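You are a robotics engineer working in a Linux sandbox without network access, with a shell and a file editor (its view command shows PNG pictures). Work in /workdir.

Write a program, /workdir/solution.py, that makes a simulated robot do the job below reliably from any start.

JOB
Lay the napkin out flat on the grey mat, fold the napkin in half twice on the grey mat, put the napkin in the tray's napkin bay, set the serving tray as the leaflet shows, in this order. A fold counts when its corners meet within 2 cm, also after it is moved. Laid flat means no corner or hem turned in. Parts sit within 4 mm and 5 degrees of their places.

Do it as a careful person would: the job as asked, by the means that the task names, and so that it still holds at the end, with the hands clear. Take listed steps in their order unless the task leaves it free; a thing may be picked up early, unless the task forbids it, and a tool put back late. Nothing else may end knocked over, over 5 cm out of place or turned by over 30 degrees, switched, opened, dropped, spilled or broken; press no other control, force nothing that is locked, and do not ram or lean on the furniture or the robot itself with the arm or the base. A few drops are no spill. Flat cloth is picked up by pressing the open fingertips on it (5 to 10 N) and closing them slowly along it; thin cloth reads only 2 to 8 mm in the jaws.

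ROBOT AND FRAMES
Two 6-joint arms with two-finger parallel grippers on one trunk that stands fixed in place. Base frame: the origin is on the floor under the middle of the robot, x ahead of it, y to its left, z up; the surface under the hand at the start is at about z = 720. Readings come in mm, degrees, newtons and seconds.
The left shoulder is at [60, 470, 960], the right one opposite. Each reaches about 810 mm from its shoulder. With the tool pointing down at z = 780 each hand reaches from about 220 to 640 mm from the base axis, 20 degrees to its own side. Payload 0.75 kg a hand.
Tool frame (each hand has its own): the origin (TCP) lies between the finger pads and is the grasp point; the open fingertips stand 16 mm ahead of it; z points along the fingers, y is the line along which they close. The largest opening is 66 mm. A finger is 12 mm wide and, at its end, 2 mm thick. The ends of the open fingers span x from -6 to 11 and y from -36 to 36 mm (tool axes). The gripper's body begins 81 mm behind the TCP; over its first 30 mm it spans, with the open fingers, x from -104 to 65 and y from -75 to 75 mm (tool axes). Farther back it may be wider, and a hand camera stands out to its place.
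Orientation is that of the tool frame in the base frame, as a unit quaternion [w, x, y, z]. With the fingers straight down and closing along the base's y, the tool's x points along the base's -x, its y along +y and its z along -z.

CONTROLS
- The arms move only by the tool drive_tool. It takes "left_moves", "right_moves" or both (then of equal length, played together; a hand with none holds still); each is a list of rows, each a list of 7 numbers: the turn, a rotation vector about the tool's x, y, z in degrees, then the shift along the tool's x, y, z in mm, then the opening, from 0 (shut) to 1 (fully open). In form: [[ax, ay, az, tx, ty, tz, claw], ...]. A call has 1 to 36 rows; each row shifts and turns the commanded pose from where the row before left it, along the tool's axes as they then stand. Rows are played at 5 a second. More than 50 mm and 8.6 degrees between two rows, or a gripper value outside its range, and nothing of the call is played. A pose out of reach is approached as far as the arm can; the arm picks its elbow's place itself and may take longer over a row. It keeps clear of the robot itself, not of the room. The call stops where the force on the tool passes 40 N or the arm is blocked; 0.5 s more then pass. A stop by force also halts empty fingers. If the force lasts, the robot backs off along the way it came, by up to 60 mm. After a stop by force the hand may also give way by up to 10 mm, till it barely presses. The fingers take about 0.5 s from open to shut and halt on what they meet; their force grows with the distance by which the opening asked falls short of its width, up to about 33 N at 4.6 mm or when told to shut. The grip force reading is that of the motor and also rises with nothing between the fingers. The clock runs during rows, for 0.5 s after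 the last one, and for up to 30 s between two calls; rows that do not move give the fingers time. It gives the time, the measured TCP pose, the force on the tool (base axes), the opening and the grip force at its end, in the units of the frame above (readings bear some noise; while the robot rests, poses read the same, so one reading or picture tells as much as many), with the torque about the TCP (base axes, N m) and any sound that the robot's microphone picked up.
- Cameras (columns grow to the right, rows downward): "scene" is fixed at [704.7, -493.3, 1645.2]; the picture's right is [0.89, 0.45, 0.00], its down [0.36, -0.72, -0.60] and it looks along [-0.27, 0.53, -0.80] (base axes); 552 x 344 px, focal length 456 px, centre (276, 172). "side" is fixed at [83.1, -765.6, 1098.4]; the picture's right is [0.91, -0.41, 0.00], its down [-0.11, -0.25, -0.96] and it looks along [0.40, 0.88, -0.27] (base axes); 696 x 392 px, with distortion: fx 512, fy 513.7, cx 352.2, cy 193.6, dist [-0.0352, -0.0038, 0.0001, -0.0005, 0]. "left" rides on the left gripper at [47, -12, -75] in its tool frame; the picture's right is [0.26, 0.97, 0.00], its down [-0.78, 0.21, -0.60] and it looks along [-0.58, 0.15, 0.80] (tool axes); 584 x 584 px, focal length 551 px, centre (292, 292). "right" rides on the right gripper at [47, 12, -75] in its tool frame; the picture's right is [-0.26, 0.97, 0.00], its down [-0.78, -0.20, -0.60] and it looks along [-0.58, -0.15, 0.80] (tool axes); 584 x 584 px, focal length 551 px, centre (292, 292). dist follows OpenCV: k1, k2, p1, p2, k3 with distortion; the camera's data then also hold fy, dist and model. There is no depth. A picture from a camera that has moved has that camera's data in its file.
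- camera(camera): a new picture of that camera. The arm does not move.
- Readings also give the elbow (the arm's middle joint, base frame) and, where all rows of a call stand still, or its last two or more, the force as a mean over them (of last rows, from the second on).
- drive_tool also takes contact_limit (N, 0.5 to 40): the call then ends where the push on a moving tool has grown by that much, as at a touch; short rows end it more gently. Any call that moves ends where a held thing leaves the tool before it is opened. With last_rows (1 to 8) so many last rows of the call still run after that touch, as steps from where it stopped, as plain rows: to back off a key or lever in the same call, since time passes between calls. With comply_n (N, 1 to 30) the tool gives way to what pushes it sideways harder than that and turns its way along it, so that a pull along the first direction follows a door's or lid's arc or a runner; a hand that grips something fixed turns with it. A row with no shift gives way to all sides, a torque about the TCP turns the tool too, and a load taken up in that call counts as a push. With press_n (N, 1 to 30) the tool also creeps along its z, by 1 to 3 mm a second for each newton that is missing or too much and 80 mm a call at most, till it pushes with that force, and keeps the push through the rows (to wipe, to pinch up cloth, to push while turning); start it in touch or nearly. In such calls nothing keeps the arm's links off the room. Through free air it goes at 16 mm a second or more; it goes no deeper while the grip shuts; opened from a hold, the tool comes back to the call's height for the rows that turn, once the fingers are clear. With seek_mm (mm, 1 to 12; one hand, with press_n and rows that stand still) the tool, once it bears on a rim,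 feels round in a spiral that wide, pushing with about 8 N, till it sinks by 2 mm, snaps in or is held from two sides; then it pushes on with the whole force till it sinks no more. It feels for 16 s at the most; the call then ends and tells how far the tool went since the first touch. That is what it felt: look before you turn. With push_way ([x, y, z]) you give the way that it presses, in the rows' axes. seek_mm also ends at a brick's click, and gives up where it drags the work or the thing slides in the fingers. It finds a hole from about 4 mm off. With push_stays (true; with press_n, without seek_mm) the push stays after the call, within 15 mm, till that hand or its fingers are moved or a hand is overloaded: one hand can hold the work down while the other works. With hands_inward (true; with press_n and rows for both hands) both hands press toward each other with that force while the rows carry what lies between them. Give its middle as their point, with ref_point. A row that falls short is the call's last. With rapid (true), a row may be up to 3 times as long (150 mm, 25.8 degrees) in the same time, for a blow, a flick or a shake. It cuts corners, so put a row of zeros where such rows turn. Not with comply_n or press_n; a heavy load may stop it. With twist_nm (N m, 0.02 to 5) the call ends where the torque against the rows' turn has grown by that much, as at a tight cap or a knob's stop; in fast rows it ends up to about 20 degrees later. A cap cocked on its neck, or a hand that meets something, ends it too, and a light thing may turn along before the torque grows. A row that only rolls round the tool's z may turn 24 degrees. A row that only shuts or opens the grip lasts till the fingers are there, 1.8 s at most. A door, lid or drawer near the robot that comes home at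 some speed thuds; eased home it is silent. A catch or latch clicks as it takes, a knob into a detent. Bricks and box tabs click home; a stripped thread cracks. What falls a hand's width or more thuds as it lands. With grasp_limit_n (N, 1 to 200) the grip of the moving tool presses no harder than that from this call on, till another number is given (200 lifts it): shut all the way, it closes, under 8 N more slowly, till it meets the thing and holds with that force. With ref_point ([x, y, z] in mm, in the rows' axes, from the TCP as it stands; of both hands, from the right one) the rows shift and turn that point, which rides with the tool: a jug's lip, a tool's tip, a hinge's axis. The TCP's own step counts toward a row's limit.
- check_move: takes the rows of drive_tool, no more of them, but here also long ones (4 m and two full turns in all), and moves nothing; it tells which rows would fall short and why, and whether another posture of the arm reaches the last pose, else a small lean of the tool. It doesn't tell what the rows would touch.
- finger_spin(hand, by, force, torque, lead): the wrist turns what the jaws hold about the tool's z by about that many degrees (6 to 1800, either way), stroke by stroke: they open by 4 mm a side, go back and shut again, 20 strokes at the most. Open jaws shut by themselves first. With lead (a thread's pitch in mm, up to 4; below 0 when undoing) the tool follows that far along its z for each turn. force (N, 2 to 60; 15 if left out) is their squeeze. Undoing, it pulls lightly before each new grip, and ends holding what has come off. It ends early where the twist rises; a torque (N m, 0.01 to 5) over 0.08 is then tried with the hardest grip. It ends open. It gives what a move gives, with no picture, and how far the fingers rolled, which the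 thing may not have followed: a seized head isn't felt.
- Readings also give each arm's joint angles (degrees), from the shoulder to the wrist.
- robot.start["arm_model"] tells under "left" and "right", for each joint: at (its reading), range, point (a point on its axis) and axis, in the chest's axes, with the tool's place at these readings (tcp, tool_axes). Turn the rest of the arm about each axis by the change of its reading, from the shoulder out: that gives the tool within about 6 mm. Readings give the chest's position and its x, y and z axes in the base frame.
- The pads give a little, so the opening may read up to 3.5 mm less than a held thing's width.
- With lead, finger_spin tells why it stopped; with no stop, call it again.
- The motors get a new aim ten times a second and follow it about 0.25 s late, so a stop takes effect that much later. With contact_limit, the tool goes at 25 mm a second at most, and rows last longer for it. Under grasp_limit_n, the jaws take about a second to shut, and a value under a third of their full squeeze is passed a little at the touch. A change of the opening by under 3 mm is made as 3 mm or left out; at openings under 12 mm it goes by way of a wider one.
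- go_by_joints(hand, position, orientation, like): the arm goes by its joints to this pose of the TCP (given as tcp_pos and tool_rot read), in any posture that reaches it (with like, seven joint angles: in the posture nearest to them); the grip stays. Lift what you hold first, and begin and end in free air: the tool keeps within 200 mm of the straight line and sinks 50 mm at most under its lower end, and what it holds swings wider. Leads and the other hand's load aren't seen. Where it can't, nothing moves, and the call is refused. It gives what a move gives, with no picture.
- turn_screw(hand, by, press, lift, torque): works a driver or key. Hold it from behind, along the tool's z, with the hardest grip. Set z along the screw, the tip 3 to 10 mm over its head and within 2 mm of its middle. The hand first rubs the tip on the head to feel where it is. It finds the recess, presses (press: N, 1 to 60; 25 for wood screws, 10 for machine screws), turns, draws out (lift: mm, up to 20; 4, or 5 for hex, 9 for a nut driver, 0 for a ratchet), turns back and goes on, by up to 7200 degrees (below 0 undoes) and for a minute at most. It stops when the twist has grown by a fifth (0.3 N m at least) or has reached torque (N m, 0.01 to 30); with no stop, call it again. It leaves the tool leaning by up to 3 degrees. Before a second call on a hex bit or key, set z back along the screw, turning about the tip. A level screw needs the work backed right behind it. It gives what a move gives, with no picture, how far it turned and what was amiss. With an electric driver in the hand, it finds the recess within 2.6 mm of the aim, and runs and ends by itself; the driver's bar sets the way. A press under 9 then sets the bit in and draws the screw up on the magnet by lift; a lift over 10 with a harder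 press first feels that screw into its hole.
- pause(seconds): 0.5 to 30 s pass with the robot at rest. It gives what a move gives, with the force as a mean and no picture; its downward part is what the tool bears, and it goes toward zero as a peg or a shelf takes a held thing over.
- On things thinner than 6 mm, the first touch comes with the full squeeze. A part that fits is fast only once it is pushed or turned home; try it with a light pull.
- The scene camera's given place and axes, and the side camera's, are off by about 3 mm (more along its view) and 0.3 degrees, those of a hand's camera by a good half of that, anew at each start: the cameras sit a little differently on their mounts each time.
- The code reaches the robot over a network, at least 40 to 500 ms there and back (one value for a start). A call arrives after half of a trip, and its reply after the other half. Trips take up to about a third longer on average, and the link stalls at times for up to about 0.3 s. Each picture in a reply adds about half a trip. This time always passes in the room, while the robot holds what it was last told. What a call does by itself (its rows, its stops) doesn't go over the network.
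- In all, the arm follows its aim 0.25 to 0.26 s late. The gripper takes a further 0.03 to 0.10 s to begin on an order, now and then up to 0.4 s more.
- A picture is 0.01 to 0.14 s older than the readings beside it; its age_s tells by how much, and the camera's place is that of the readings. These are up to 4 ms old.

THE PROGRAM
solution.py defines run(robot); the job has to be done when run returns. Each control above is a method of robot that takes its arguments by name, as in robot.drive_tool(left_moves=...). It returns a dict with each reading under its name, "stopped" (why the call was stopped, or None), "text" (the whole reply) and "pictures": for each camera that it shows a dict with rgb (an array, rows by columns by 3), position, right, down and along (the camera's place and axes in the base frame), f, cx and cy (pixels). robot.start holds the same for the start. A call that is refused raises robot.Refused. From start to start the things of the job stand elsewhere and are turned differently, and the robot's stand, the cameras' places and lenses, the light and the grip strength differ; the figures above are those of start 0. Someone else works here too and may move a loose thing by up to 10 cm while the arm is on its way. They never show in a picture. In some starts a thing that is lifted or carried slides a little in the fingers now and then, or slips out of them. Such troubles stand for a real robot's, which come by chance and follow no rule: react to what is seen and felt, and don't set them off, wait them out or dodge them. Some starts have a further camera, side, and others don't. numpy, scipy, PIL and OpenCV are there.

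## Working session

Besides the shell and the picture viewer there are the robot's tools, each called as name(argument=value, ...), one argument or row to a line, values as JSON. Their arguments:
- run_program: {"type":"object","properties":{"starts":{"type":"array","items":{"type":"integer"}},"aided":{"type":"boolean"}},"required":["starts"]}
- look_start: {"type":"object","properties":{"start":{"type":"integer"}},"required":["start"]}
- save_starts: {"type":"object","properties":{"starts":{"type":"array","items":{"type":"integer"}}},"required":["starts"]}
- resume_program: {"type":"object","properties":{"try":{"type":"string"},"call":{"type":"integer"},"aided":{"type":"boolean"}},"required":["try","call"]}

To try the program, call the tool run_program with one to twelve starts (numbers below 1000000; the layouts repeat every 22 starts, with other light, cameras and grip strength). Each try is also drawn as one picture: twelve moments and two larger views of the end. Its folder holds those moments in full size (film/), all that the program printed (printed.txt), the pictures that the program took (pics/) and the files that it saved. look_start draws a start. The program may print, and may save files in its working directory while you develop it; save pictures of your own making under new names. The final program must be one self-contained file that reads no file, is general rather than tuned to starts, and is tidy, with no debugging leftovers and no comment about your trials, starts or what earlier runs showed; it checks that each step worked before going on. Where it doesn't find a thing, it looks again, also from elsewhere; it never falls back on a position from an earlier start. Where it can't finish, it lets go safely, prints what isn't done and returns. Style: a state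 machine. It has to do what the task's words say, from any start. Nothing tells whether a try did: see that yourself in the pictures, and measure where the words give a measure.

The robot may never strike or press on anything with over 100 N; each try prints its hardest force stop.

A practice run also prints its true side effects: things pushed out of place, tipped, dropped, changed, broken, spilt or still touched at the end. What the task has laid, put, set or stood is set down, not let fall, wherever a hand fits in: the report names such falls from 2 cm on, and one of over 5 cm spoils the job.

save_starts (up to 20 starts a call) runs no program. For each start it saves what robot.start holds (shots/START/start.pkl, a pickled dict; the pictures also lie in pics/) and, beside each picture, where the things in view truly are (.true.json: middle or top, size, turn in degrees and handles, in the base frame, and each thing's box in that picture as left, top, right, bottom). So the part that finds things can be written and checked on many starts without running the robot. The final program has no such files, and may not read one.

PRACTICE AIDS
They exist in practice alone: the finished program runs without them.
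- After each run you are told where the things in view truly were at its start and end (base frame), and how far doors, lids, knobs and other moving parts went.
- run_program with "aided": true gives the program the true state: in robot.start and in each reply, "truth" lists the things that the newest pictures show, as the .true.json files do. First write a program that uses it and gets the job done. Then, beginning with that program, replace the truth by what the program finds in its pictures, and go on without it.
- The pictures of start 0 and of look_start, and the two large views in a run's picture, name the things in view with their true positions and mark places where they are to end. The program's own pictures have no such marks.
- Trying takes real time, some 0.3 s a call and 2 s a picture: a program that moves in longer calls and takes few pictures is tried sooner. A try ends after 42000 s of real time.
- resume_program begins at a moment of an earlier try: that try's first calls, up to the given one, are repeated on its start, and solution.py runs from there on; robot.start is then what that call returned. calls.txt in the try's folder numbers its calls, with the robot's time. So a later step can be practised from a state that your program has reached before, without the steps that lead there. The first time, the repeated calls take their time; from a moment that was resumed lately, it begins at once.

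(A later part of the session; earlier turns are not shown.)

```bash
cd /workdir && cat src/e_part_sight.py; cat tools/seat.py; cat tools/seq.py; cat dev/toss.py; cat tools/dry.py
```

```text
# ------------------------------------------------ seeing the parts and wells

class Shape:
    """An upright round thing of convex pieces, each a list of (radius, height).

    Rims are circles that show whole from above; bands show only at the front.
    """

    def __init__(self, *pieces, rims=(), bands=()):
        self.pieces, self.rims, self.bands = pieces, rims, bands
        self.profile = np.concatenate(pieces or [bands]).astype(float)
        self.radius, self.height = self.profile.max(0)

    @property
    def label(self):
        return Shape(bands=self.bands)

    @staticmethod
    def circle(radius, height, first=0.0, last=360.0):
        return np.array([heading(angle) * radius + height * UP for angle in np.linspace(first, last, 40)])

    def edges(self, view, foot):
        """Points on the edges that a view shows of it, and the way across them in the picture."""
        curves, hulls, front = [], [], bearing(view.eye - foot)
        for piece in self.pieces:
            rings = np.concatenate([self.circle(*point) for point in piece])
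            hull = cv2.convexHull(view.project(foot + rings).astype(np.float32), returnPoints=False).ravel()
            hull = rings[[*hull, hull[0]]]
            run = np.concatenate([[0], np.cumsum(norm(np.diff(hull, axis=0)))])
            curves.append(np.column_stack([np.interp(np.linspace(0, run[-1], 90), run, column) for column in hull.T]))
            hulls.append(view.project(foot + hull).astype(np.float32))
        shown = [cv2.pointPolygonTest(hulls[k - 1], pixel, True) < 2 for k, curve in enumerate(curves) for pixel in view.project(foot + curve)]
        curves += [self.circle(*rim) for rim in self.rims if foot[2] + rim[1] < view.eye[2] - 15]
        curves += [self.circle(*band, front - 70, front + 70)[::2] for band in self.bands]
        along = np.concatenate([np.gradient(view.project(foot + curve), axis=0) for curve in curves])
        shown += [True] * (len(along) - len(shown))
        return np.concatenate(curves)[shown], unit(along[shown, ::-1] * [1, -1])

    def best(self, view, feet, step):
        """Of feet about a step apart, the one at which the view shows its edges best, and the share of them that shows."""
        middle, free = feet.mean(0), view.free()
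        blur = max(1.0, 0.55 * step * view.focal[0] / norm(middle + self.height * UP - view.eye))
        smooth = cv2.GaussianBlur(np.log(view.rgb.astype(np.float32) + 25), (0, 0), blur)
        slopes = np.stack(np.gradient(smooth, axis=(1, 0)), -1) * blur * free[..., None, None]
        points, across = self.edges(view, middle)
        pixels = view.project(feet[:, None] + points).astype(np.float32)
        slope = [cv2.remap(slopes[..., axis].copy(), pixels, None, cv2.INTER_LINEAR) * across[:, axis, None] for axis in (0, 1)]
        strength = norm(slope[0] + slope[1])
        best = np.argmax((strength / (strength + 0.12)).sum(1))
        seen = sample(free, pixels[best], 0) > 0
        return feet[best], np.sum(strength[best] > 0.03) / max(seen.sum(), 0.5 * len(seen))

    def fit(self, view, foot, span=12.0, level=False):
        """Where it stands, up to span from foot, and the share of its edges that the view shows there."""
        for step, count, depths in ((2.0, int(span / 2), 0), (0.9, 3, 3), (0.35, 3, 3), (0.35, 1, 2))[:2 if level else 4]:
            depths = 0 if level else depths
            shifts = np.mgrid[-count:count + 1, -count:count + 1, -depths:depths + 1].reshape(3, -1).T
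            ray = unit(foot + self.profile[:, 1].mean() * UP - view.eye)
            foot, share = self.best(view, foot + step * shifts @ np.array([[1, 0, 0], [0, 1, 0], 2.5 * ray]), step)
        return foot, share

    def agree(self, views, foot):
        """Where the nearest views that have all of it in sight put it on the table, and how much of it they show."""
        bounds = foot + np.concatenate([self.circle(radius + 4, height) for radius, height in self.profile])
        views = [view for view in views if sample(view.free(), view.project(bounds), 0).mean() > 0.9]
        fits = [self.fit(view, foot, 6 + 0.18 * self.height, level=True) for view in sorted(views, key=lambda view: norm(view.eye - foot))[:2]]
        feet, shares = zip(*fits or [(foot, 0)])
        return np.mean(feet, 0), np.mean(shares) - 0.03 * norm(feet[0] - feet[-1]) - 0.1 * (len(fits) < 2)


POT = Shape([(21, 0), (22, 2), (22, 46)], rims=[(22, 46), (17.8, 46)], bands=[(22, 37), (22, 17)])
CRUET = Shape([(21, 0), (22, 2), (22, 58), (12, 76)], [(12, 72), (12, 95)], rims=[(12, 95), (8, 95)], bands=[(22, 40), (22, 16)])
LID = Shape([(21.8, 7.2), (21.8, 9), (20.5, 10.3)])
STOPPER = Shape([(11.3, 11.7), (11.3, 22.5), (9, 25.5)])
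WELL = Shape([(23.6, 14)])
SECTIONS = {POT: (44, 15, 22), CRUET: (52, 0, 21), LID: (11, 0, 21), STOPPER: (20, 0, 11)}  # height and radii of solid colour


def likeness(view, colour):
    """How much each pixel looks that colour, from 0 to 1."""
    rgb = balanced(view)
    r, g, b = np.moveaxis(rgb / (rgb.sum(-1, keepdims=True) + 20), -1, 0)
    if colour == "black":
        light = rgb.mean(-1) / np.percentile(rgb.mean(-1), 80)
        return np.clip((0.62 - light) / 0.2, 0, 1) * np.clip((0.14 - np.ptp([r, g, b], axis=0)) / 0.06, 0, 1)
    tint = dict(yellow=(np.minimum(g, r) - b - 0.08) / 0.12, blue=(b - g - 0.04) / 0.09, green=(g - np.maximum(r, b) - 0.02) / 0.08)
    return np.clip(tint[colour], 0, 1)


def find_standing(views, colour, shape, level, allowed):
    """The best places, among the allowed ones, for a thing of that colour and shape to stand on that level."""
    height, inner, outer = SECTIONS[shape]
    points = plan(level + height)
    shown = np.array([view.shows(likeness(view, colour), points) for view in views])
    evidence = np.nansum(shown, 0) / (np.isfinite(shown).sum(0) + 0.3)
    radii = norm(np.moveaxis(np.mgrid[-18:19, -18:19], 0, -1)) * CELL
    inside, around = (radii >= inner) & (radii <= outer), (radii > outer + 3) & (radii < outer + 10)
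    scores = cv2.filter2D(evidence, -1, inside / inside.sum() - 1.3 * around / around.sum())
    scores[~allowed(points, level)] = -1
    found = []
    for _ in range(3):
        cell = np.unravel_index(scores.argmax(), scores.shape)
        found.append((scores[cell], at(points[cell], level)))
        scores[norm(points - points[cell]) < 40] = -1
    return found
"""seat.py RUN: one line for each seating"""
import sys,re,glob
for d in sorted(glob.glob(f'/workdir/runs/{sys.argv[1]}_start*'),key=lambda d:int(d.split('start')[1])):
    out=''
    def v(l): return [float(x) for x in re.findall(r'\[([^\]]*)\]',l)[1].split()]
    for l in open(d+'/log.txt'):
        if '   move ' in l: m=re.search(r'move (\S+ \S+) (\w)\w+ lean (\S+) rolls \((.*?)\)',l); out+=f"\n{d.split('start')[1]:>3} {l.split()[0]} {m[1][:3]}{m[1].split()[1][:3]} {m[2]} {m[3]} ({m[4]})"
        elif '  over ' in l: out+=' o%.0f,%.0f,%.0f'%tuple(v(l))
        elif '  down ' in l: out+=' d%.1f'%v(l)[2]
        elif '  above ' in l: out+=' a'+l.split()[-1]
        elif '  push ' in l: out+=' p%s:%.1f'%(l.split()[2],v(l)[2])
        elif 'SHORT' in l and out: out+=' S'
        elif '!!' in l and out: out+=' !!'+l.split()[2]
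        elif 'verify' in l and out and '|' not in out.split('\n')[-1]:
            m=re.search(r"proud (\S+) (\S+) \('TRUE', array\(\[(.*?)\]\), 'tilt', (\d+)",l); out+=f" | {m[1]} T {m[3].replace(' ','')} {m[4]}" if m else ' |'
    print(out,end='')
print()
"""seq.py RUN: the states of each start, abbreviated"""
import re,glob,sys
A=dict(survey='S',lift_napkin='L',take_hem='h',pass_tip='p',lay_double='D',take_neighbour='N',lay_flat='F',spread='s',hand_over_hem='O',pinch_hem='o',fold_first='1',settle_strip='e',turn_strip='t',fold_second='2',check_square='c',stow='W',check_bay='B',recover='')
for f in sorted(glob.glob(f'/workdir/runs/{sys.argv[1]}_*/log.txt'),key=lambda f:int(f.split('start')[1].split('/')[0])):
    o=''
    for l in open(f):
        m=re.match(r'\[(\d+)\] == (\w+)',l)
        if m: o+=(f' [{m[1]}]' if m[2] in('lift_napkin',) else '')+A.get(m[2],'.')
        if '!!' in l: o+='!'
    print(f.split('/')[3][9:],o[:170])
def toss(self):
    """dev: put the heap on the mat, then set the tray"""
    b, left = self.body, self.left
    spot = at(self.mat.place(-40, 60), TABLE + 330)
    b.go(left, left.aim(spot, 20), left.aim(at(spot + [0, 60, 0], TABLE + 100), 0)); b.grip(left, JAW, 2)
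    b.go(left, left.aim(at(left.place, TABLE + 300), 10))
    return 'find_parts'
Job.take_hem = toss
"""dry.py [starts] : run the states on a kinematic dummy with ideal sight; prints troubles and rows out of reach"""
import sys,os,tempfile,runpy,json;sys.path.insert(0,'/workdir/tools')
from geo import *
d=tempfile.mkdtemp(suffix='_start0'); os.chdir(d)
G={'__name__':'sol'}; exec(compile(open('/workdir/solution.py').read(),'solution.py','exec'),G); S=types.SimpleNamespace(**G)
UP=S.UP
class Fake:
    class Refused(Exception): pass
    def __init__(s,no):
        s.start=dict(load(no)); s.st={k:v for k,v in s.start.items() if k not in('pictures','text','arm_model')}
        s.arms={n:S.Arm(n,s.start) for n in('left','right')}; s.pose={n:a.read_pose for n,a in s.arms.items()}; s.said=set(); s.near=1e9; s.track=[]
    def say(s,*a):
        if (S._D.state,a[0],a[1]) not in s.said: s.said.add((S._D.state,a[0],a[1])); print('   ',S._D.state,*a)
    def rep(s): return dict(s.st,stopped=None,text='')
    def drive_tool(s,**kw):
        n_=len(kw.get('left_moves',kw.get('right_moves')))
        for k in range(n_):
          for n,a in s.arms.items():
            if n+'_moves' not in kw: continue
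            r=kw[n+'_moves'][k]; P,R=s.pose[n]; q=np.array(s.st[n+'_joint angles'])[a.MOVING]
            if max(np.linalg.norm(r[:3])/8.6,np.linalg.norm(r[3:6])/50)>(3 if kw.get('rapid') else 1): s.say('long row',n,r)
            P=P+R@r[3:6]; R=R@S.turn(r[:3]); s.st[n+'_grip_width']=max(r[6]*66,2.2)
            if not a.reaches(P,R,0): s.say('unreachable',n,P,a.solve(P,R))
            q2=a.solve(P,R,q)
            if q2 is not None:
                if abs(q2-q).max()>30: s.say('jump',n,q,q2)
                q=q2
            s.pose[n]=(P,R); x,y,z,w=Rot.from_matrix(R).as_quat()
            s.st.update({n+'_tcp_pos':P,n+'_tool_rot':[w,x,y,z],n+'_joint angles':np.insert(q,2,0)})
          B={n:s.balls(n) for n in s.arms}; g=(np.linalg.norm(B['left'][:,None,:3]-B['right'][None,:,:3],axis=-1)-B['left'][:,None,3]-B['right'][None,:,3]).min()
          if g<10: s.say('arms near','',round(g),s.pose['left'][0],s.pose['right'][0])
          for n in B:
              low=(B[n][2:,2]-B[n][2:,3]).min()
              if low<742: s.say('body low',n,round(low),s.pose[n][0])
          s.track.append((S._D.state,B))
        s.st['time']+=0.5+0.2*n_
        return s.rep()
    def balls(s,n):
        a=s.arms[n]; P,R=s.pose[n]; q=np.array(s.st[n+'_joint angles'])[a.MOVING]; pl=a.chain(q)[3]
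        H=np.array([[0,0,8,8],[0,0,-40,26],[-30,0,-96,44],[0,0,-96,38],[0,0,-150,35],[0,0,-200,35],[0,60,-96,20],[0,-60,-96,20],[55,-12*a.side,-85,28]],float)
        return np.array([[*(P+R@h[:3]),h[3]] for h in H]+[[*(pl[2]+(pl[3]-pl[2])*t),35] for t in np.linspace(0,1,7)])
    def pause(s,seconds): s.st['time']+=seconds; return s.rep()
    def camera(s,camera): return dict(pictures={camera:s.start['pictures']['left']},text='')
rng=np.random.default_rng(int(os.environ.get('SEED',0)))
def lying(frame):
    def mosaic(views,images,points):
        u=frame.own(points); m=frame.margin(points)>0
        return np.where(m,0.03+0.1*((np.sin(u[...,0]/S.CHECK*2*np.pi)>0)*1.0+(np.sin(u[...,1]/S.CHECK*2*np.pi)>0)),0).astype(np.float32)
    G['mosaic']=mosaic
class Hang:
    def __init__(s,views,grip):
        s.tip=grip+[*rng.uniform(-55,55,2),-(Hang.L.pop(0) if Hang.L else 490)]; s.sure=True; s.h=S.heading(rng.uniform(0,180))
    def section(s,h): return s.tip+UP*h,s.h*h
G['Hanging']=Hang; G['gaps']=lambda:[0]; G['save_state']=lambda *a:None; G['pickle']=types.SimpleNamespace(dump=lambda *a:None,load=pickle.load)
J=S.Job; look=J.look_down
def look_down(self,spot,*a,**k):
    st=S._D.state; N=S.NAPKIN; F=S.Frame; j=rng.uniform(-10,10,3)*[1,1,0]; y=rng.uniform(-4,4)
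    if st=='lift_napkin': f=F(self.napkin_place,0,(160,160))
    elif st=='take_neighbour':
        c=S.at(self.right.tips,720)+S.heading(rng.uniform(105,125))*rng.uniform(180,310); w=S.bearing(self.right.tips-c); f=F(c+S.heading(w+45)*140,w,(198,198))
    elif st=='spread':
        self.n=getattr(self,'n',0)+1; f=F(self.napkin_place+j,(-17 if self.n==1 else -7)+y,(N,N))
    elif st=='pinch_hem': f=F(S.at(self.right.tips,720)+self.crease*(N/2-20),S.bearing(self.crease)-90,(N,N))
    elif st=='settle_strip':
        self.m=getattr(self,'m',0)+1; f=F(self.napkin_place+j,self.napkin_yaw+y*(self.m>1),(N/2,N))
    elif st=='turn_strip': f=F(self.napkin_place+j,self.napkin_yaw+y,(N/2,N))
    elif st=='fold_second': f=F(S.at(self.right.tips,720)+self.crease*40,S.bearing(self.crease),(N/2,N))
    else: f=F(self.napkin_place+j,self.napkin_yaw+y,(N/2,N/2))
    lying(f); return look(self,spot,*a,**k)
J.look_down=look_down
close=J.look_at_square
def look_closely(self,level):
    lying(S.Frame(self.napkin_place,self.napkin_yaw,(186,186))); H=np.full((93,93),2.)
    if S._D.state=='check_square' and not self.flaps: H[:76,30:50]=15
    G['relief']=lambda *a:H; return close(self,level)
J.look_at_square=look_closely; G['arch_mouth']=lambda v,spot,way:spot; G['red_stripe']=lambda *a:7.4
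if __name__=='__main__':
  for no in eval(sys.argv[1]):
    Hang.L=[300,300] if no%2 else []; T=truth(no); r=Fake(no); S._D.opt={'troubles':0,**(json.loads(sys.argv[2]) if len(sys.argv)>2 else {})}; job=J(S.dev_body(r)); S._D.begun=0; print('start',no)
    t=T['serving tray']; job.tray=S.Frame(t['centre'],t['yaw']+90,S.TRAY_SIZE); job.mat=S.Frame(T['grey mat'].get('top') or T['grey mat']['centre'],0,S.MAT_SIZE); job.napkin_place=job.tray.place(-30,0)
    job.run(S._D.opt.get('begin','lift_napkin')); print('    time',round(r.st['time']))
```

```bash
cd /workdir && python3 tools/seat.py 176 | head -120
```

```text
  0 [62] salpot l 10 (20, 0) o-1,1,-4 d1.8 p4:-0.1 a2.6 p8:-0.6 | -1.0 T 1.,-2.5,-14. 0
  0 [86] orepot r 25 (0, 0) o-0,-1,-5 d2.2 p4:-0.0 a2.4 p8:-0.2 | -1.0 T -1.6,-0.5,-14. 0
  0 [111] peppot r 45 (80, 0) o-0,-0,-1 d1.7 p4:-0.1 a1.7 p8:-0.3 | -0.2 T 1.9,2.2,-14. 0
  0 [132] oilcru r 15 (0, 0) o-1,1,0 d4.3 p3:0.0 p5:0.0
  0 [153] oilcru l 15 (0, 0) o1,-0,1 d1.1 p4:-0.0 a1.1 p8:-0.0 | -2.2 T 0.6,-0.5,-14.5 0
  0 [177] blulid r 45 (0, 0) o-1,1,0 d-0.1 p4:-0.3 a1.5 p10:-0.5 p17:-0.6 p25:-0.9 | 2.0 T 1.,1.,-7.5 0
  0 [204] grelid r 25 (-40, 0) o3,1,3 d-0.6 p4:-0.3 a0.8 p10:-0.3 p17:-0.5 p25:-0.6 | 4.0 T 0.,0.,-7.5 0 o-1,1,-0 d2.9 p6:-0.1 p14:-0.8 p22:-0.9 p29:-1.1
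  0 [245] blalid r 35 (100, 0) o0,2,1 d0.9 p4:-0.2 a2.3 p10:-0.5 p17:-0.7 p25:-0.7 | 0.0 T 0.,0.,-7.5 0
  0 [268] yelsto r 20 (0, 60) o-0,2,1 d5.3 p3:0.0 p5:0.0
  0 [289] yelsto l 15 (-60, 0) o-0,-0,-0 d2.1 p4:-1.8 a5.8 p10:-2.8 p17:-4.3 p25:-4.5 | -1.5 T 0.,0.,-11.5 0
  1 [61] salpot r 35 (0, 0) !!carry_part
  1 [97] salpot r 35 (0, 0) !!take_part !!find_parts !!find_parts !!find_parts
  3 [61] salpot r 30 (0, 0) o-0,-1,-4 d2.2 p4:-0.1 a2.3 p8:-0.5 | -3.0 T 0.3,2.,-14. 0
  3 [84] orepot r 20 (0, 0) o-1,-0,-5 d1.7 p4:-0.0 a1.8 p8:-0.3 | -3.0 T -0.9,1.1,-14. 0
  3 [107] peppot r 20 (0, 0) o-0,-1,-4 d2.3 p4:-0.0 a2.3 p8:-0.2 | -3.0 T 0.8,1.1,-14. 0
  3 [130] oilcru r 50 (0, 0) o1,-3,-2 d3.3 p4:-0.0 a3.8 p8:-0.3 | -3.0 T -0.9,-2.3,-14.5 0
  3 [155] blulid r 30 (-80, 0) o-1,-1,-10 d7.8 p4:-5.0 a3.8 p10:-2.6 p17:-3.0 p25:-3.0 | 2.0 T -1.,0.,-7.5 0
  3 [180] grelid r 15 (0, 0) o-2,-2,-8 d4.3 p4:-3.2 a3.3 p10:-1.9 p17:-2.2 p25:-2.3 | 2.5 T 1.,0.,-7.5 0
  3 [205] blalid r 20 (0, 0) o4,-0,3 d-1.2 p4:-0.3 a-0.0 p10:-0.2 p17:-0.3 p25:-0.4 | -2.0 T -1.,0.,-7.5 0
  3 [230] yelsto r 45 (0, 0) o-1,0,-12 d2.8 p4:-2.0 a6.0 p10:-3.1 p17:-3.6 p25:-3.9 | -0.5 T 0.,1.,-9.5 3
  4 [61] salpot r 30 (-20, 0) o-2,-3,-9 d16.4 p4:-0.1 a16.7 o-1,-5,-9 d17.4 p4:0.3 a18.0 o1,-5,-10 d18.0 p4:0.2 a18.2 o-2,-1,-8 d16.4 p4:0.1 a16.6 o-2,-3,-10 d17.1 p4:0.1 a18.6 o1,-6,-8 d17.0 p4:0.2 a17.2 !!seat_part o0,0,-0 d3.0 p3:-0.3 p5:-0.1 | 0.5 T 79.2,-244.5,-20. 0
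  4 [141] salpot r 30 (-20, 0) o-2,-3,-9 d2.6 p4:0.0 a2.8 p8:-0.6 | -0.5 T 0.9,-1.7,-14. 0
  4 [164] orepot r 20 (0, 0) o-2,-3,-7 d2.2 p4:-0.1 a2.4 p8:-0.2 | -0.3 T -0.,2.8,-14. 0
  4 [187] peppot r 20 (0, 0) !!take_part
  4 [211] peppot r 20 (0, 0) o-2,-1,-5 d1.2 p4:-0.1 a2.2 p8:-1.5 | -1.0 T 1.7,2.2,-14. 0
  4 [234] oilcru r 45 (0, 0) o0,-1,-1 d2.7 p4:-0.1 a2.6 p8:-0.2 | -2.3 T -1.6,0.1,-14.5 0
  4 [259] blulid r 25 (0, 0) o-2,2,-4 d1.6 p4:-3.1 a0.4 p10:-0.5 p17:-0.5 p25:-0.6 | 2.0 T 0.,-1.,-7.5 0
  4 [284] grelid r 15 (0, 0) o1,1,2 d-0.3 p4:-0.2 a0.9 p10:-0.1 p17:-0.2 p25:-0.3 | 6.0 T 1.,0.,-7.5 0 o-3,-5,-12 d6.5 p6:-3.8 p14:-6.9 p22:-7.0 p29:-7.0
  4 [321] blalid r 15 (0, 0) o-1,-0,-2 d0.5 p4:-1.6 a0.4 p10:-0.3 p17:-0.4 p25:-0.4 | -2.5 T -1.,0.,-7.5 0
  4 [346] yelsto r 40 (0, 0) o1,-1,-1 d2.7 p4:0.1 a7.7 p10:-3.2 p17:-6.3 p25:-6.6 | -0.5 T 0.,0.,-10.5 2 !!check_tray !!check_tray !!check_tray
  8 [62] salpot l 20 (0, 0) o-3,-0,-3 d2.1 p4:0.0 a3.2 p8:-1.4 | -3.0 T 2.3,0.,-14. 0
  8 [83] orepot r 30 (0, 40) o3,6,14 d19.4 p3:-3.1 p5:-5.4
  8 [105] orepot l 15 (0, -20) !!take_part
  8 [126] orepot r 0 (0, -20) !!take_part
  8 [148] orepot r 0 (0, -20) !!take_part
  8 [170] orepot r 0 (0, -20) !!take_part
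  8 [195] orepot l 20 (-120, -20) !!take_part
  9 [59] salpot r 10 (0, -40) o0,0,0 d-0.3 p3:-0.2 p5:-0.2
  9 [80] salpot l 40 (-40, 0) o0,-0,-0 d1.7 p4:0.0 a1.8 p8:-0.1 | -5.5 T 1.6,-2.4,-14. 0
  9 [104] orepot r 45 (0, 0) o0,-0,-0 d1.7 p4:-0.0 a1.7 p8:-0.1 | -5.0 T 0.5,1.,-14. 0 !!aim_at_seat !!aim_at_seat !!aim_at_seat !!aim_at_seat !!aim_at_seat
 10 [62] salpot l 15 (-60, -20) !!take_part
 10 [94] salpot l 15 (0, -20) o-0,0,-1 d2.4 p4:-0.0 a2.4 p8:-0.1 | -5.0 T 1.7,-0.5,-14. 0
 10 [115] orepot r 15 (-20, 0) o1,-0,-0 d0.4 p3:-0.2 p5:-0.3
 10 [137] orepot l 15 (0, -20) o-0,-0,-3 d3.0 p4:-0.1 a2.8 p8:-0.1 | -5.5 T 0.7,0.3,-14. 0
 10 [161] peppot r 55 (60, 0) o-2,-0,-3 d0.3 S p4:0.0 a3.6 p8:-1.6 | -5.0 T -0.3,2.1,-14. 0
 10 [185] oilcru l 25 (0, 0) o-0,-0,0 d2.2 p4:0.0 a2.4 p8:-0.1 | -5.8 T 0.8,0.7,-14.5 0
 10 [206] blulid r 25 (0, 40) o2,1,1 d1.9 p3:-0.3 p5:-0.4
 10 [228] blulid l 15 (20, 0) o1,-1,2 d0.1 p4:-0.0 a1.7 p10:-0.9 p17:-0.9 p25:-1.1 | 3.5 T 1.,0.,-7.5 0 o1,-0,-0 d-1.1 p6:-1.2 p14:-1.3 p22:-1.3 p29:-1.4
 10 [265] grelid l 15 (0, 0) o0,0,-1 d-0.4 p4:-0.3 a0.8 p10:-0.9 p17:-1.4 p25:-1.6 | -1.0 T -1.,1.,-7.5 0
 10 [291] blalid r 45 (0, 0) o-1,-2,-3 d-1.7 p4:-0.4 a-0.3 p10:0.3 p17:0.5 p25:0.3 | 3.0 T 0.,0.,-7.5 0
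 10 [317] yelsto l 15 (0, 0) o-0,-1,1 d0.7 p4:-0.3 a6.1 p10:-2.7 p17:-5.9 p25:-6.9 | -3.0 T 0.,0.,-11.5 0
 12 [61] salpot r 50 (20, 0) o1,-3,-4 d0.7 p4:-0.0 a0.8 p8:0.0 | -0.9 T -0.7,1.,-14. 0
 12 [85] orepot r 30 (0, 0) o-2,-1,-4 d2.1 p4:-0.0 a2.0 p8:-0.0 | -1.2 T 0.1,1.1,-14. 0
 12 [108] peppot r 20 (0, 0) o-1,-0,-4 d1.3 p4:0.2 a2.8 p8:-1.2 | -1.8 T -1.2,1.1,-14. 0
 12 [129] oilcru r 20 (0, 0) o2,1,2 d5.1 p3:0.2 p5:-0.1
 12 [150] oilcru l 40 (-60, 0) o-2,0,-4 d1.0 p4:-0.1 a1.1 p8:-0.3 | -4.7 T 0.6,-3.,-14.5 0
 12 [174] blulid r 40 (0, 0) o-1,-1,-6 d2.2 p4:-0.2 a4.0 p10:-3.3 p17:-3.2 p25:-3.1 | 4.5 T 0.,1.,-7.5 0 o-0,-0,0 d5.9 p6:0.9 p14:0.9 p22:1.2 p29:1.4
 12 [211] grelid r 25 (0, 0) o-2,-0,-8 d3.9 p4:-4.0 a1.9 p10:-0.1 p17:-0.2 p25:-0.0 | 2.0 T -1.,0.,-7.5 0
 12 [236] blalid r 15 (0, 0) !!take_part
 12 [268] blalid r 15 (0, 0) o-0,-1,-6 d0.3 p4:-0.0 a1.8 p10:-0.3 p17:-0.5 p25:-0.7 | 1.5 T -1.,0.,-7.5 0
 12 [293] yelsto r 55 (0, 0) S o0,0,1 d2.1 p4:-1.6 a5.8 p10:-2.5 S p17:-2.5 S p25:-2.3 S | -1.5 T -41.,-32.,-59.5 87 !!check_part !!aim_at_seat !!find_parts !!find_parts
 13 [79] salpot r 40 (0, 40) o1,0,-2 d2.9 p3:0.1 p5:0.2
 13 [100] salpot l 35 (-60, 0) o-3,0,-7 d2.5 p4:-0.2 a3.8 p8:-1.7 | -3.0 T 1.1,-1.4,-14. 0
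 13 [124] orepot r 40 (0, 0) S S o-3,-3,-12 d2.5 p4:-0.1 a2.6 p8:-0.2 | -2.6 T 0.3,2.,-14. 0
 13 [149] peppot r 20 (0, 0) o-4,-2,-11 d2.2 p4:-0.1 a2.1 p8:-0.1 | -3.0 T -0.1,1.1,-14. 0
 13 [170] oilcru r 20 (0, 0) o-0,-3,-11 d3.0 p3:0.1 p5:-0.0
 13 [191] oilcru l 20 (0, 0) o-2,-0,-8 d2.5 p4:-0.0 a2.7 p8:-0.3 | -4.2 T -1.9,0.7,-14.5 0
 13 [212] blulid r 40 (0, 40) !!take_part
 13 [237] blulid r 55 (20, 0) o0,-1,-0 d-1.4 p4:-0.1 a0.3 p10:-0.4 p17:-0.6 p25:-0.8 | 3.5 T 1.,1.,-7.5 0 o1,-1,-1 d5.3 p6:-0.1 p14:-0.5 p22:-0.8 p29:-1.0
 13 [278] grelid r 30 (0, 0) o-0,0,-0 d-0.4 p4:-0.3 a1.1 p10:-0.5 p17:-0.2 p25:-0.4 | 2.5 T -1.,-1.,-7.5 0
 13 [303] blalid r 20 (0, 0) o1,0,-3 d3.8 p4:-4.0 a2.0 p10:-0.6 p17:-0.7 p25:-0.8 | 3.5 T 1.,0.,-7.5 0 o0,-0,0 d0.2 p6:-0.1 p14:-0.3 p22:-0.5 p29:-0.6
 13 [338] yelsto r 10 (0, -40) o1,-1,0 d2.2 p3:0.0 p5:-0.0
 13 [359] yelsto l 35 (-40, 0) o-0,-1,1 d2.0 p4:-0.4 a6.9 p10:-2.3 p17:-3.3 p25:-3.6 | 1.5 T 0.,0.,-8.5 1
 18 [62] salpot l 30 (0, 0) o0,1,0 d0.6 p4:0.0 a0.6 p8:0.0 | -1.8 T 0.5,-2.4,-14. 0
 18 [85] orepot l 15 (0, 0) o-0,1,-1 d1.5 p4:-0.1 a1.4 p8:-0.2 | -1.8 T 1.3,-1.,-14. 0
 18 [108] peppot l 35 (0, -20) o-0,1,-1 d1.0 p4:-0.1 a1.1 p8:-0.1 | -1.0 T 0.1,-0.6,-14. 0
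 18 [131] oilcru l 50 (0, -20) !!carry_part !!put_back
 18 [164] oilcru l 35 (0, -20) o-0,-1,-0 d1.5 p4:-0.1 a1.5 p8:-0.2 | -3.0 T 0.7,0.2,-14.5 0
 18 [185] blulid r 15 (0, 0) o1,1,1 d1.2 p3:-0.2 p5:-0.0
 18 [207] blulid l 15 (0, 0) o1,-1,2 d0.9 p4:-2.0 a0.4 p10:-0.3 p17:-0.5 p25:-0.6 | 3.0 T 0.,0.,-7.5 0
 18 [230] grelid r -5 (-40, 0) o-0,0,-0 d2.0 p3:-0.0 p5:0.1
 18 [252] grelid l 10 (0, 0) o2,-2,1 d-0.1 p4:-0.2 a1.2 p10:-0.2 p17:-2.1 p25:-2.3 | 1.0 T -1.,0.,-7.5 0
 18 [278] blalid r 50 (80, 0) o0,1,2 d4.0 p4:-0.7 a4.6 p10:-1.4 S p17:-1.6 S p25:-4.1 | -0.5 T -1.,-1.,-7.5 0 !!check_part
 18 [325] yelsto r 25 (0, 60) o-1,-4,-6 d1.6 p3:-0.2 p5:-0.2
 18 [346] yelsto l 15 (-60, 0) o-1,-0,0 d0.9 p4:-1.5 a4.9 p10:-3.9 p17:-3.9 p25:-4.7 | 5.5 T 0.,-1.,-11.5 0 o-0,-0,-1 d-0.9 p6:-0.7 p14:-0.8 p22:-1.0 p29:-1.1
```

```bash
cd /workdir && grep -h "push 2[59]" runs/176_start*/log.txt | awk '{$1="";print}' | tr -s ' ' | head -60 | paste - - ; grep -A12 "move yellow" runs/176_start3/log.txt runs/176_start13/log.txt | grep -v "==" | cut -c1-170 | tail -32; grep -i -h "sound\|click\|thud" runs/176_start*/text.txt | cut -c1-100 | sort | uniq -c | sort -rn | head
```

```text
 push 25 [ 2.1 1.9 -0.9] [ 5.8 9.7 24.5]	 push 25 [ 0.5 0.5 -0.6] [-10.2 -14.1 24.8]
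 push 29 [ 0.8 0.6 -1.1] [ 1.2 1.2 32.3]	 push 25 [ 0.8 0.6 -0.7] [-4.1 -4.4 29.1]
 push 25 [ 0.2 0.2 -4.5] [ 0.3 -0.8 26.1]	 push 25 [ 0.3 -0.2 -1.1] [ 2.6 -1.5 27.9]
 push 29 [ 0.2 0.2 -1.4] [ 2.5 -1.9 30.3]	 push 25 [ 1.1 -0.3 -1.6] [ 4.3 -1.6 27.6]
 push 25 [3.3 1.9 0.3] [ 4. 4.8 25.4]	 push 25 [ 0.5 0.1 -6.9] [-1.5 0.7 26.3]
 push 25 [ 1.2 0.2 -3.1] [ 5.4 3.4 22.7]	 push 29 [3.8 1.9 1.4] [-4.7 -4. 31.1]
 push 25 [-0.5 -0.7 -0. ] [-5. -2.8 17.6]	 push 25 [ 1. -0.4 -0.7] [10.8 6.2 27.9]
 push 25 [-1.3 -1.6 -2.3] [10.6 10.9 13.4]	 push 25 [ 1.7 1.3 -0.8] [-0.8 0. 22.4]
 push 29 [ 2.8 1.8 -1. ] [-0.4 -1.6 26.7]	 push 25 [ 1.6 1.1 -0.4] [ 3.9 1.8 26.7]
 push 25 [ 0.2 -0.1 -0.8] [-5.1 -3.5 21.9]	 push 29 [ 1.4 0.8 -0.6] [ 6.8 5.1 34.1]
 push 25 [ 1.7 -0.1 -3.6] [-3.6 1.8 27. ]	 push 25 [ 0.9 -0.1 -0.6] [-3.2 2.5 30.5]
 push 25 [ 0.7 -0.3 -2.3] [-1. 0.5 26.4]	 push 25 [-0.3 -2. -4.1] [14.4 17.9 14.7]
 push 25 [ 0.7 -0.5 -4.7] [-2.1 0.7 29.8]	 push 29 [ 0.4 0.1 -1.1] [-4. 2.2 31.4]
 push 25 [ 0.2 -0.1 -3. ] [-4.2 -3.6 19.2]	 push 25 [-0.2 0.1 -2.3] [-4.6 -3. 20.9]
 push 25 [ 0.7 0.4 -0.4] [ 0.6 -0.5 27.8]	 push 25 [ 1. -0.4 -3.9] [13.4 10.7 19.4]
 push 25 [ 0.7 0.5 -0.6] [-9. -6.9 22.7]	 push 25 [ 0.9 0.4 -0.3] [-6.9 -5. 25.9]
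 push 29 [-2.8 0.7 -7. ] [-11.3 -9.5 24.4]	 push 25 [ 1.2 0.8 -0.4] [ 0.1 -1.1 28. ]
 push 25 [ 2.5 1.7 -6.6] [ 0.4 -0.5 25. ]	
runs/176_start3/log.txt-[232]    part [ 1.2  0.4 -0.7] 1.0 [-0.8 -0.5 -0.7]
runs/176_start3/log.txt-[237]    grasp w 21.3 in hand [15.9 -0.4 24.9] want [15.9 -0.1 25.9]
runs/176_start3/log.txt-[240]    carried fit [-1.2 -0.  -0.5] 1.0 true [-1.1  0.7 -0.8] 1 w 21.3
runs/176_start3/log.txt-[242]       over [ -1.3   0.2 -11.7]
runs/176_start3/log.txt-[243]       down [-0.8  0.   2.8] [8.2 7.3 3.3]
runs/176_start3/log.txt-[244]       push 4 [-0.2 -0.4 -2. ] [11.5  9.5  3.2]
runs/176_start3/log.txt-[245]       above 6.0
runs/176_start3/log.txt-[246]       push 10 [-0.1 -0.9 -3.1] [-1.9 -1.6  7.3]
runs/176_start3/log.txt-[247]       push 17 [ 0.7 -0.6 -3.6] [ 1.3  1.7 13.1]
runs/176_start3/log.txt-[248]       push 25 [ 1.  -0.4 -3.9] [13.4 10.7 19.4]
--
runs/176_start13/log.txt:[338]    move yellow stopper right lean 10 rolls (0, -40) cost 8 rise 36 to [ 270. -160.  720.]
runs/176_start13/log.txt-[340]    part [-0.7 -0.6  0.3] 1.0 [0.3 0.4 0.3]
runs/176_start13/log.txt-[345]    grasp w 20.8 in hand [ 5.4  1.  31.6] want [ 4.   0.  32.1]
runs/176_start13/log.txt-[348]    carried fit [-0.7  0.4  0.5] 0.99 true [-0.6 -0.4  1. ] 1 w 20.8
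runs/176_start13/log.txt-[350]       over [ 0.7 -0.6  0. ]
runs/176_start13/log.txt-[351]       down [0.8 0.9 2.2] [-1.6 -3.9 15.8]
runs/176_start13/log.txt-[352]       push 3 [0.2 0.4 0. ] [-2.7 -3.3 14.9]
runs/176_start13/log.txt-[353]       push 5 [ 0.4  0.6 -0. ] [ 0.6 -0.3 16.6]
runs/176_start13/log.txt-[359]    seat left [ 8.6  0.2 -1.8] 0.94
--
runs/176_start13/log.txt:[359]    move yellow stopper left lean 35 rolls (-40, 0) cost 30 rise 135 to [600.  105.8 809.5]
runs/176_start13/log.txt-[361]    part [-0.  -2.1 -5.3] 1.0 [-0.4 -2.2 -5.3]
runs/176_start13/log.txt-[366]    grasp w 21.2 in hand [12.5  0.4 27.3] want [12.9  0.1 28.4]
runs/176_start13/log.txt-[369]    carried fit [-0.7  0.1 -0.7] 0.96 true [-0.6  0.4 -0.5] 1 w 21.2
runs/176_start13/log.txt-[371]       over [-0.3 -1.3  0.6]
runs/176_start13/log.txt-[372]       down [0.7 0.3 2. ] [ 1.7 -1.4  5.7]
runs/176_start13/log.txt-[373]       push 4 [ 0.8 -0.3 -0.4] [-1.1  0.   5.7]
runs/176_start13/log.txt-[374]       above 6.9
runs/176_start13/log.txt-[375]       push 10 [-0.2  0.2 -2.3] [-0.8  0.1 12. ]
runs/176_start13/log.txt-[376]       push 17 [ 1.4 -0.1 -3.3] [ 3.3 -1.8 20.4]
runs/176_start13/log.txt-[377]       push 25 [ 1.7 -0.1 -3.6] [-3.6  1.8 27. ]
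```

```bash
cd /workdir && for s in 4 10 12 13; do grep -B3 "!! take_part" runs/176_start$s/log.txt | cut -c1-150; done; grep -B2 "!! check_" runs/176_start4/log.txt runs/176_start18/log.txt | cut -c1-210; grep -h "verify.*\(lid\|stopper\)" runs/176_start*/log.txt | sed 's/.*verify //; s/array//; s/, .tilt.,/ t/' | cut -c1-90 | awk 'NR%2' | head -40
```

```text
[187] == take_part t=327.4 real=588
[187]    move pepper pot right lean 20 rolls (0, 0) cost 5 rise 46 to [ 584.3 -146.2  726. ]
[189]    part [ 21.5 -17.7  -9.1] 0.17 [-30.5  -1.3  -9.1]
[189] !! take_part the pepper pot is not where it was
[62]    move salt pot left lean 15 rolls (-60, -20) cost 14 rise 46 to [552.1 217.6 726. ]
[64]    part [ 0.7 -0.6 -3.1] 0.98 [ 1.3  0.8 -3.1]
[69]    grasp w 0.0 in hand [ 9.  -0.8 41.3] want [ 8.6  0.1 41.9]
[72] !! take_part the fingers did not get the salt pot
[236]    move black lid right lean 15 rolls (0, 0) cost 9 rise 86 to [ 615.9 -151.1  764.5]
[238]    part [ 3.   1.  -1.2] 1.0 [10.6  4.  -0.7]
[243]    grasp w 0.0 in hand [ 8.8  1.2 31.5] want [ 6.   0.  32.2]
[246] !! take_part the fingers did not get the black lid
[212] == take_part t=348.3 real=576
[212]    move blue lid right lean 40 rolls (0, 40) cost 16 rise 86 to [270. 155. 720.]
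[215]    part [-4.9 18.5 -2. ] 0.14 [-34.8 -27.   -1.5]
[215] !! take_part the blue lid is not where it was
runs/176_start4/log.txt-[373]    verify blue lid [ 5.3 -2.4  2.3] proud 2.0 1.0 ('TRUE', array([-1. , -1. , -7.5]), 'tilt', 0, [447.0, -55.0])
runs/176_start4/log.txt-[375]    verify green lid [7.6 0.7 1.5] proud 5.5 1.0 ('TRUE', array([ 1. ,  1. , -7.5]), 'tilt', 0, [447.0, -55.0])
runs/176_start4/log.txt:[375] !! check_tray the green lid is no longer in its place
--
runs/176_start4/log.txt-[399]    verify blue lid [ 5.4 -2.1  1.7] proud 2.5 1.0 ('TRUE', array([-1. , -1. , -7.5]), 'tilt', 0, [447.0, -55.0])
runs/176_start4/log.txt-[401]    verify green lid [8.  0.6 1.5] proud 6.0 1.0 ('TRUE', array([ 1. ,  1. , -7.5]), 'tilt', 0, [447.0, -55.0])
runs/176_start4/log.txt:[401] !! check_tray the green lid is no longer in its place
--
runs/176_start4/log.txt-[425]    verify blue lid [ 7.7 -2.4  1.7] proud 2.5 1.0 ('TRUE', array([-1. , -1. , -7.5]), 'tilt', 0, [447.0, -55.0])
runs/176_start4/log.txt-[427]    verify green lid [ 9.6 -0.1  2.2] proud 5.5 1.0 ('TRUE', array([ 1. ,  1. , -7.5]), 'tilt', 0, [447.0, -55.0])
runs/176_start4/log.txt:[427] !! check_tray the green lid is no longer in its place
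--
runs/176_start18/log.txt-[299] == check_part t=519.6 real=814
runs/176_start18/log.txt-[302]    verify black lid [ -2.1 -14.9  -0.7] proud -0.5 0.28 ('TRUE', array([-1. , -1. , -7.5]), 'tilt', 0, [346.0, 152.0])
runs/176_start18/log.txt:[302] !! check_part the black lid does not sit in its place
blue lid [0.1 1.5 3.2] proud 2.0 1.0 ('TRUE', ([ 1. ,  1. , -7.5]) t 0, [361.0, 120.0])
green lid [1.1 1.2 3.2] proud 3.5 1.0 ('TRUE', ([ 1. ,  1. , -7.5]) t 0, [361.0, 120.0])
yellow stopper [0.1 0.7 1.2] proud -1.5 1.0 ('TRUE', ([  0. ,   0. , -11.5]) t 0, [361.0, 
green lid [1.3 1.8 3.2] proud 3.0 1.0 ('TRUE', ([ 1. ,  0. , -7.5]) t 0, [361.0, 120.0])
yellow stopper [-0.4  0.5  1.5] proud -2.0 0.97 ('TRUE', ([  0. ,   0. , -11.5]) t 0, [361
blue lid [-2.2  1.3 -0.8] proud 4.5 1.0 ('TRUE', ([ 1. ,  0. , -7.5]) t 0, [418.0, 205.0])
black lid [ 0.  -0.3  0. ] proud 3.0 0.98 ('TRUE', ([ 0. ,  0. , -7.5]) t 0, [419.0, 205.0
blue lid [-2.   1.4 -1.2] proud 5.0 1.0 ('TRUE', ([ 1. ,  0. , -7.5]) t 0, [419.0, 205.0])
black lid [-0.5 -0.2  0.3] proud 2.5 0.99 ('TRUE', ([ 0. ,  0. , -7.5]) t 0, [419.0, 205.0
blue lid [3.5 1.5 1.5] proud 4.5 0.96 ('TRUE', ([ 0. ,  1. , -7.5]) t 0, [496.0, -50.0])
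green lid [-1.8 -0.9  1.1] proud 2.0 0.98 ('TRUE', ([-1. ,  0. , -7.5]) t 0, [496.0, -50.0
yellow stopper [ -1.7 -19.   -6.9] proud -1.5 0.32 ('TRUE', ([-41. , -32. , -59.5]) t 87, 
blue lid [ 5.  -3.9 -1.5] proud 3.5 0.92 ('TRUE', ([ 1. ,  1. , -7.5]) t 0, [478.0, 19.0])
green lid [ 6.6  0.9 -0.3] proud 2.5 0.98 ('TRUE', ([-1. , -1. , -7.5]) t 0, [478.0, 19.0]
black lid [7.9 2.  2.5] proud 3.0 1.0 ('TRUE', ([ 1. ,  0. , -7.5]) t 0, [478.0, 19.0])
blue lid [ 4.4 -4.1 -1.3] proud 3.5 0.9 ('TRUE', ([ 0. ,  0. , -7.5]) t 0, [478.0, 19.0])
black lid [8.  2.3 1.8] proud 3.0 0.99 ('TRUE', ([ 1. ,  0. , -7.5]) t 0, [478.0, 19.0])
blue lid [ 4.9 -0.7  2.7] proud 3.0 0.99 ('TRUE', ([ 0. ,  0. , -7.5]) t 0, [373.0, 181.0]
black lid [ -2.1 -14.9  -0.7] proud -0.5 0.28 ('TRUE', ([-1. , -1. , -7.5]) t 0, [346.0, 1
yellow stopper [-2.  -2.3  5.6] proud 5.5 1.0 ('TRUE', ([  0. ,  -1. , -11.5]) t 0, [346.0
blue lid [ 8.3 -7.1  0.6] proud 4.0 0.94 ('TRUE', ([ 1. ,  0. , -7.5]) t 0, [346.0, 152.0]
black lid [  4.2 -10.1   2.6] proud 2.0 0.96 ('TRUE', ([-1. , -1. , -7.5]) t 0, [346.0, 15
blue lid [-1.2  4.7 -0.6] proud 2.0 0.99 ('TRUE', ([-1. ,  0. , -7.5]) t 0, [490.0, -74.0]
black lid [-1.   5.   3.5] proud -2.0 0.99 ('TRUE', ([-1. ,  0. , -7.5]) t 0, [490.0, -74.
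blue lid [-1.2  4.7 -0.6] proud 2.0 1.0 ('TRUE', ([-1. ,  0. , -7.5]) t 0, [490.0, -74.0])
black lid [-1.3  4.9  3.4] proud -2.0 0.98 ('TRUE', ([-1. ,  0. , -7.5]) t 0, [490.0, -74.
blue lid [ 5.2 -2.6  2.1] proud 2.0 1.0 ('TRUE', ([ 0. , -1. , -7.5]) t 0, [447.0, -56.0])
green lid [ 7.2 -0.1  2.2] proud 5.0 1.0 ('TRUE', ([ 1. ,  1. , -7.5]) t 0, [447.0, -55.0]
yellow stopper [0.5 1.6 1.7] proud -0.5 1.0 ('TRUE', ([  0. ,   0. , -10.5]) t 2, [447.0, 
green lid [7.6 0.7 1.5] proud 5.5 1.0 ('TRUE', ([ 1. ,  1. , -7.5]) t 0, [447.0, -55.0])
blue lid [ 5.4 -2.1  1.7] proud 2.5 1.0 ('TRUE', ([-1. , -1. , -7.5]) t 0, [447.0, -55.0])
green lid [ 8.8 -0.6  3. ] proud 4.5 1.0 ('TRUE', ([ 1. ,  1. , -7.5]) t 0, [447.0, -55.0]
green lid [ 9.6 -0.1  2.2] proud 5.5 1.0 ('TRUE', ([ 1. ,  1. , -7.5]) t 0, [447.0, -55.0]
```

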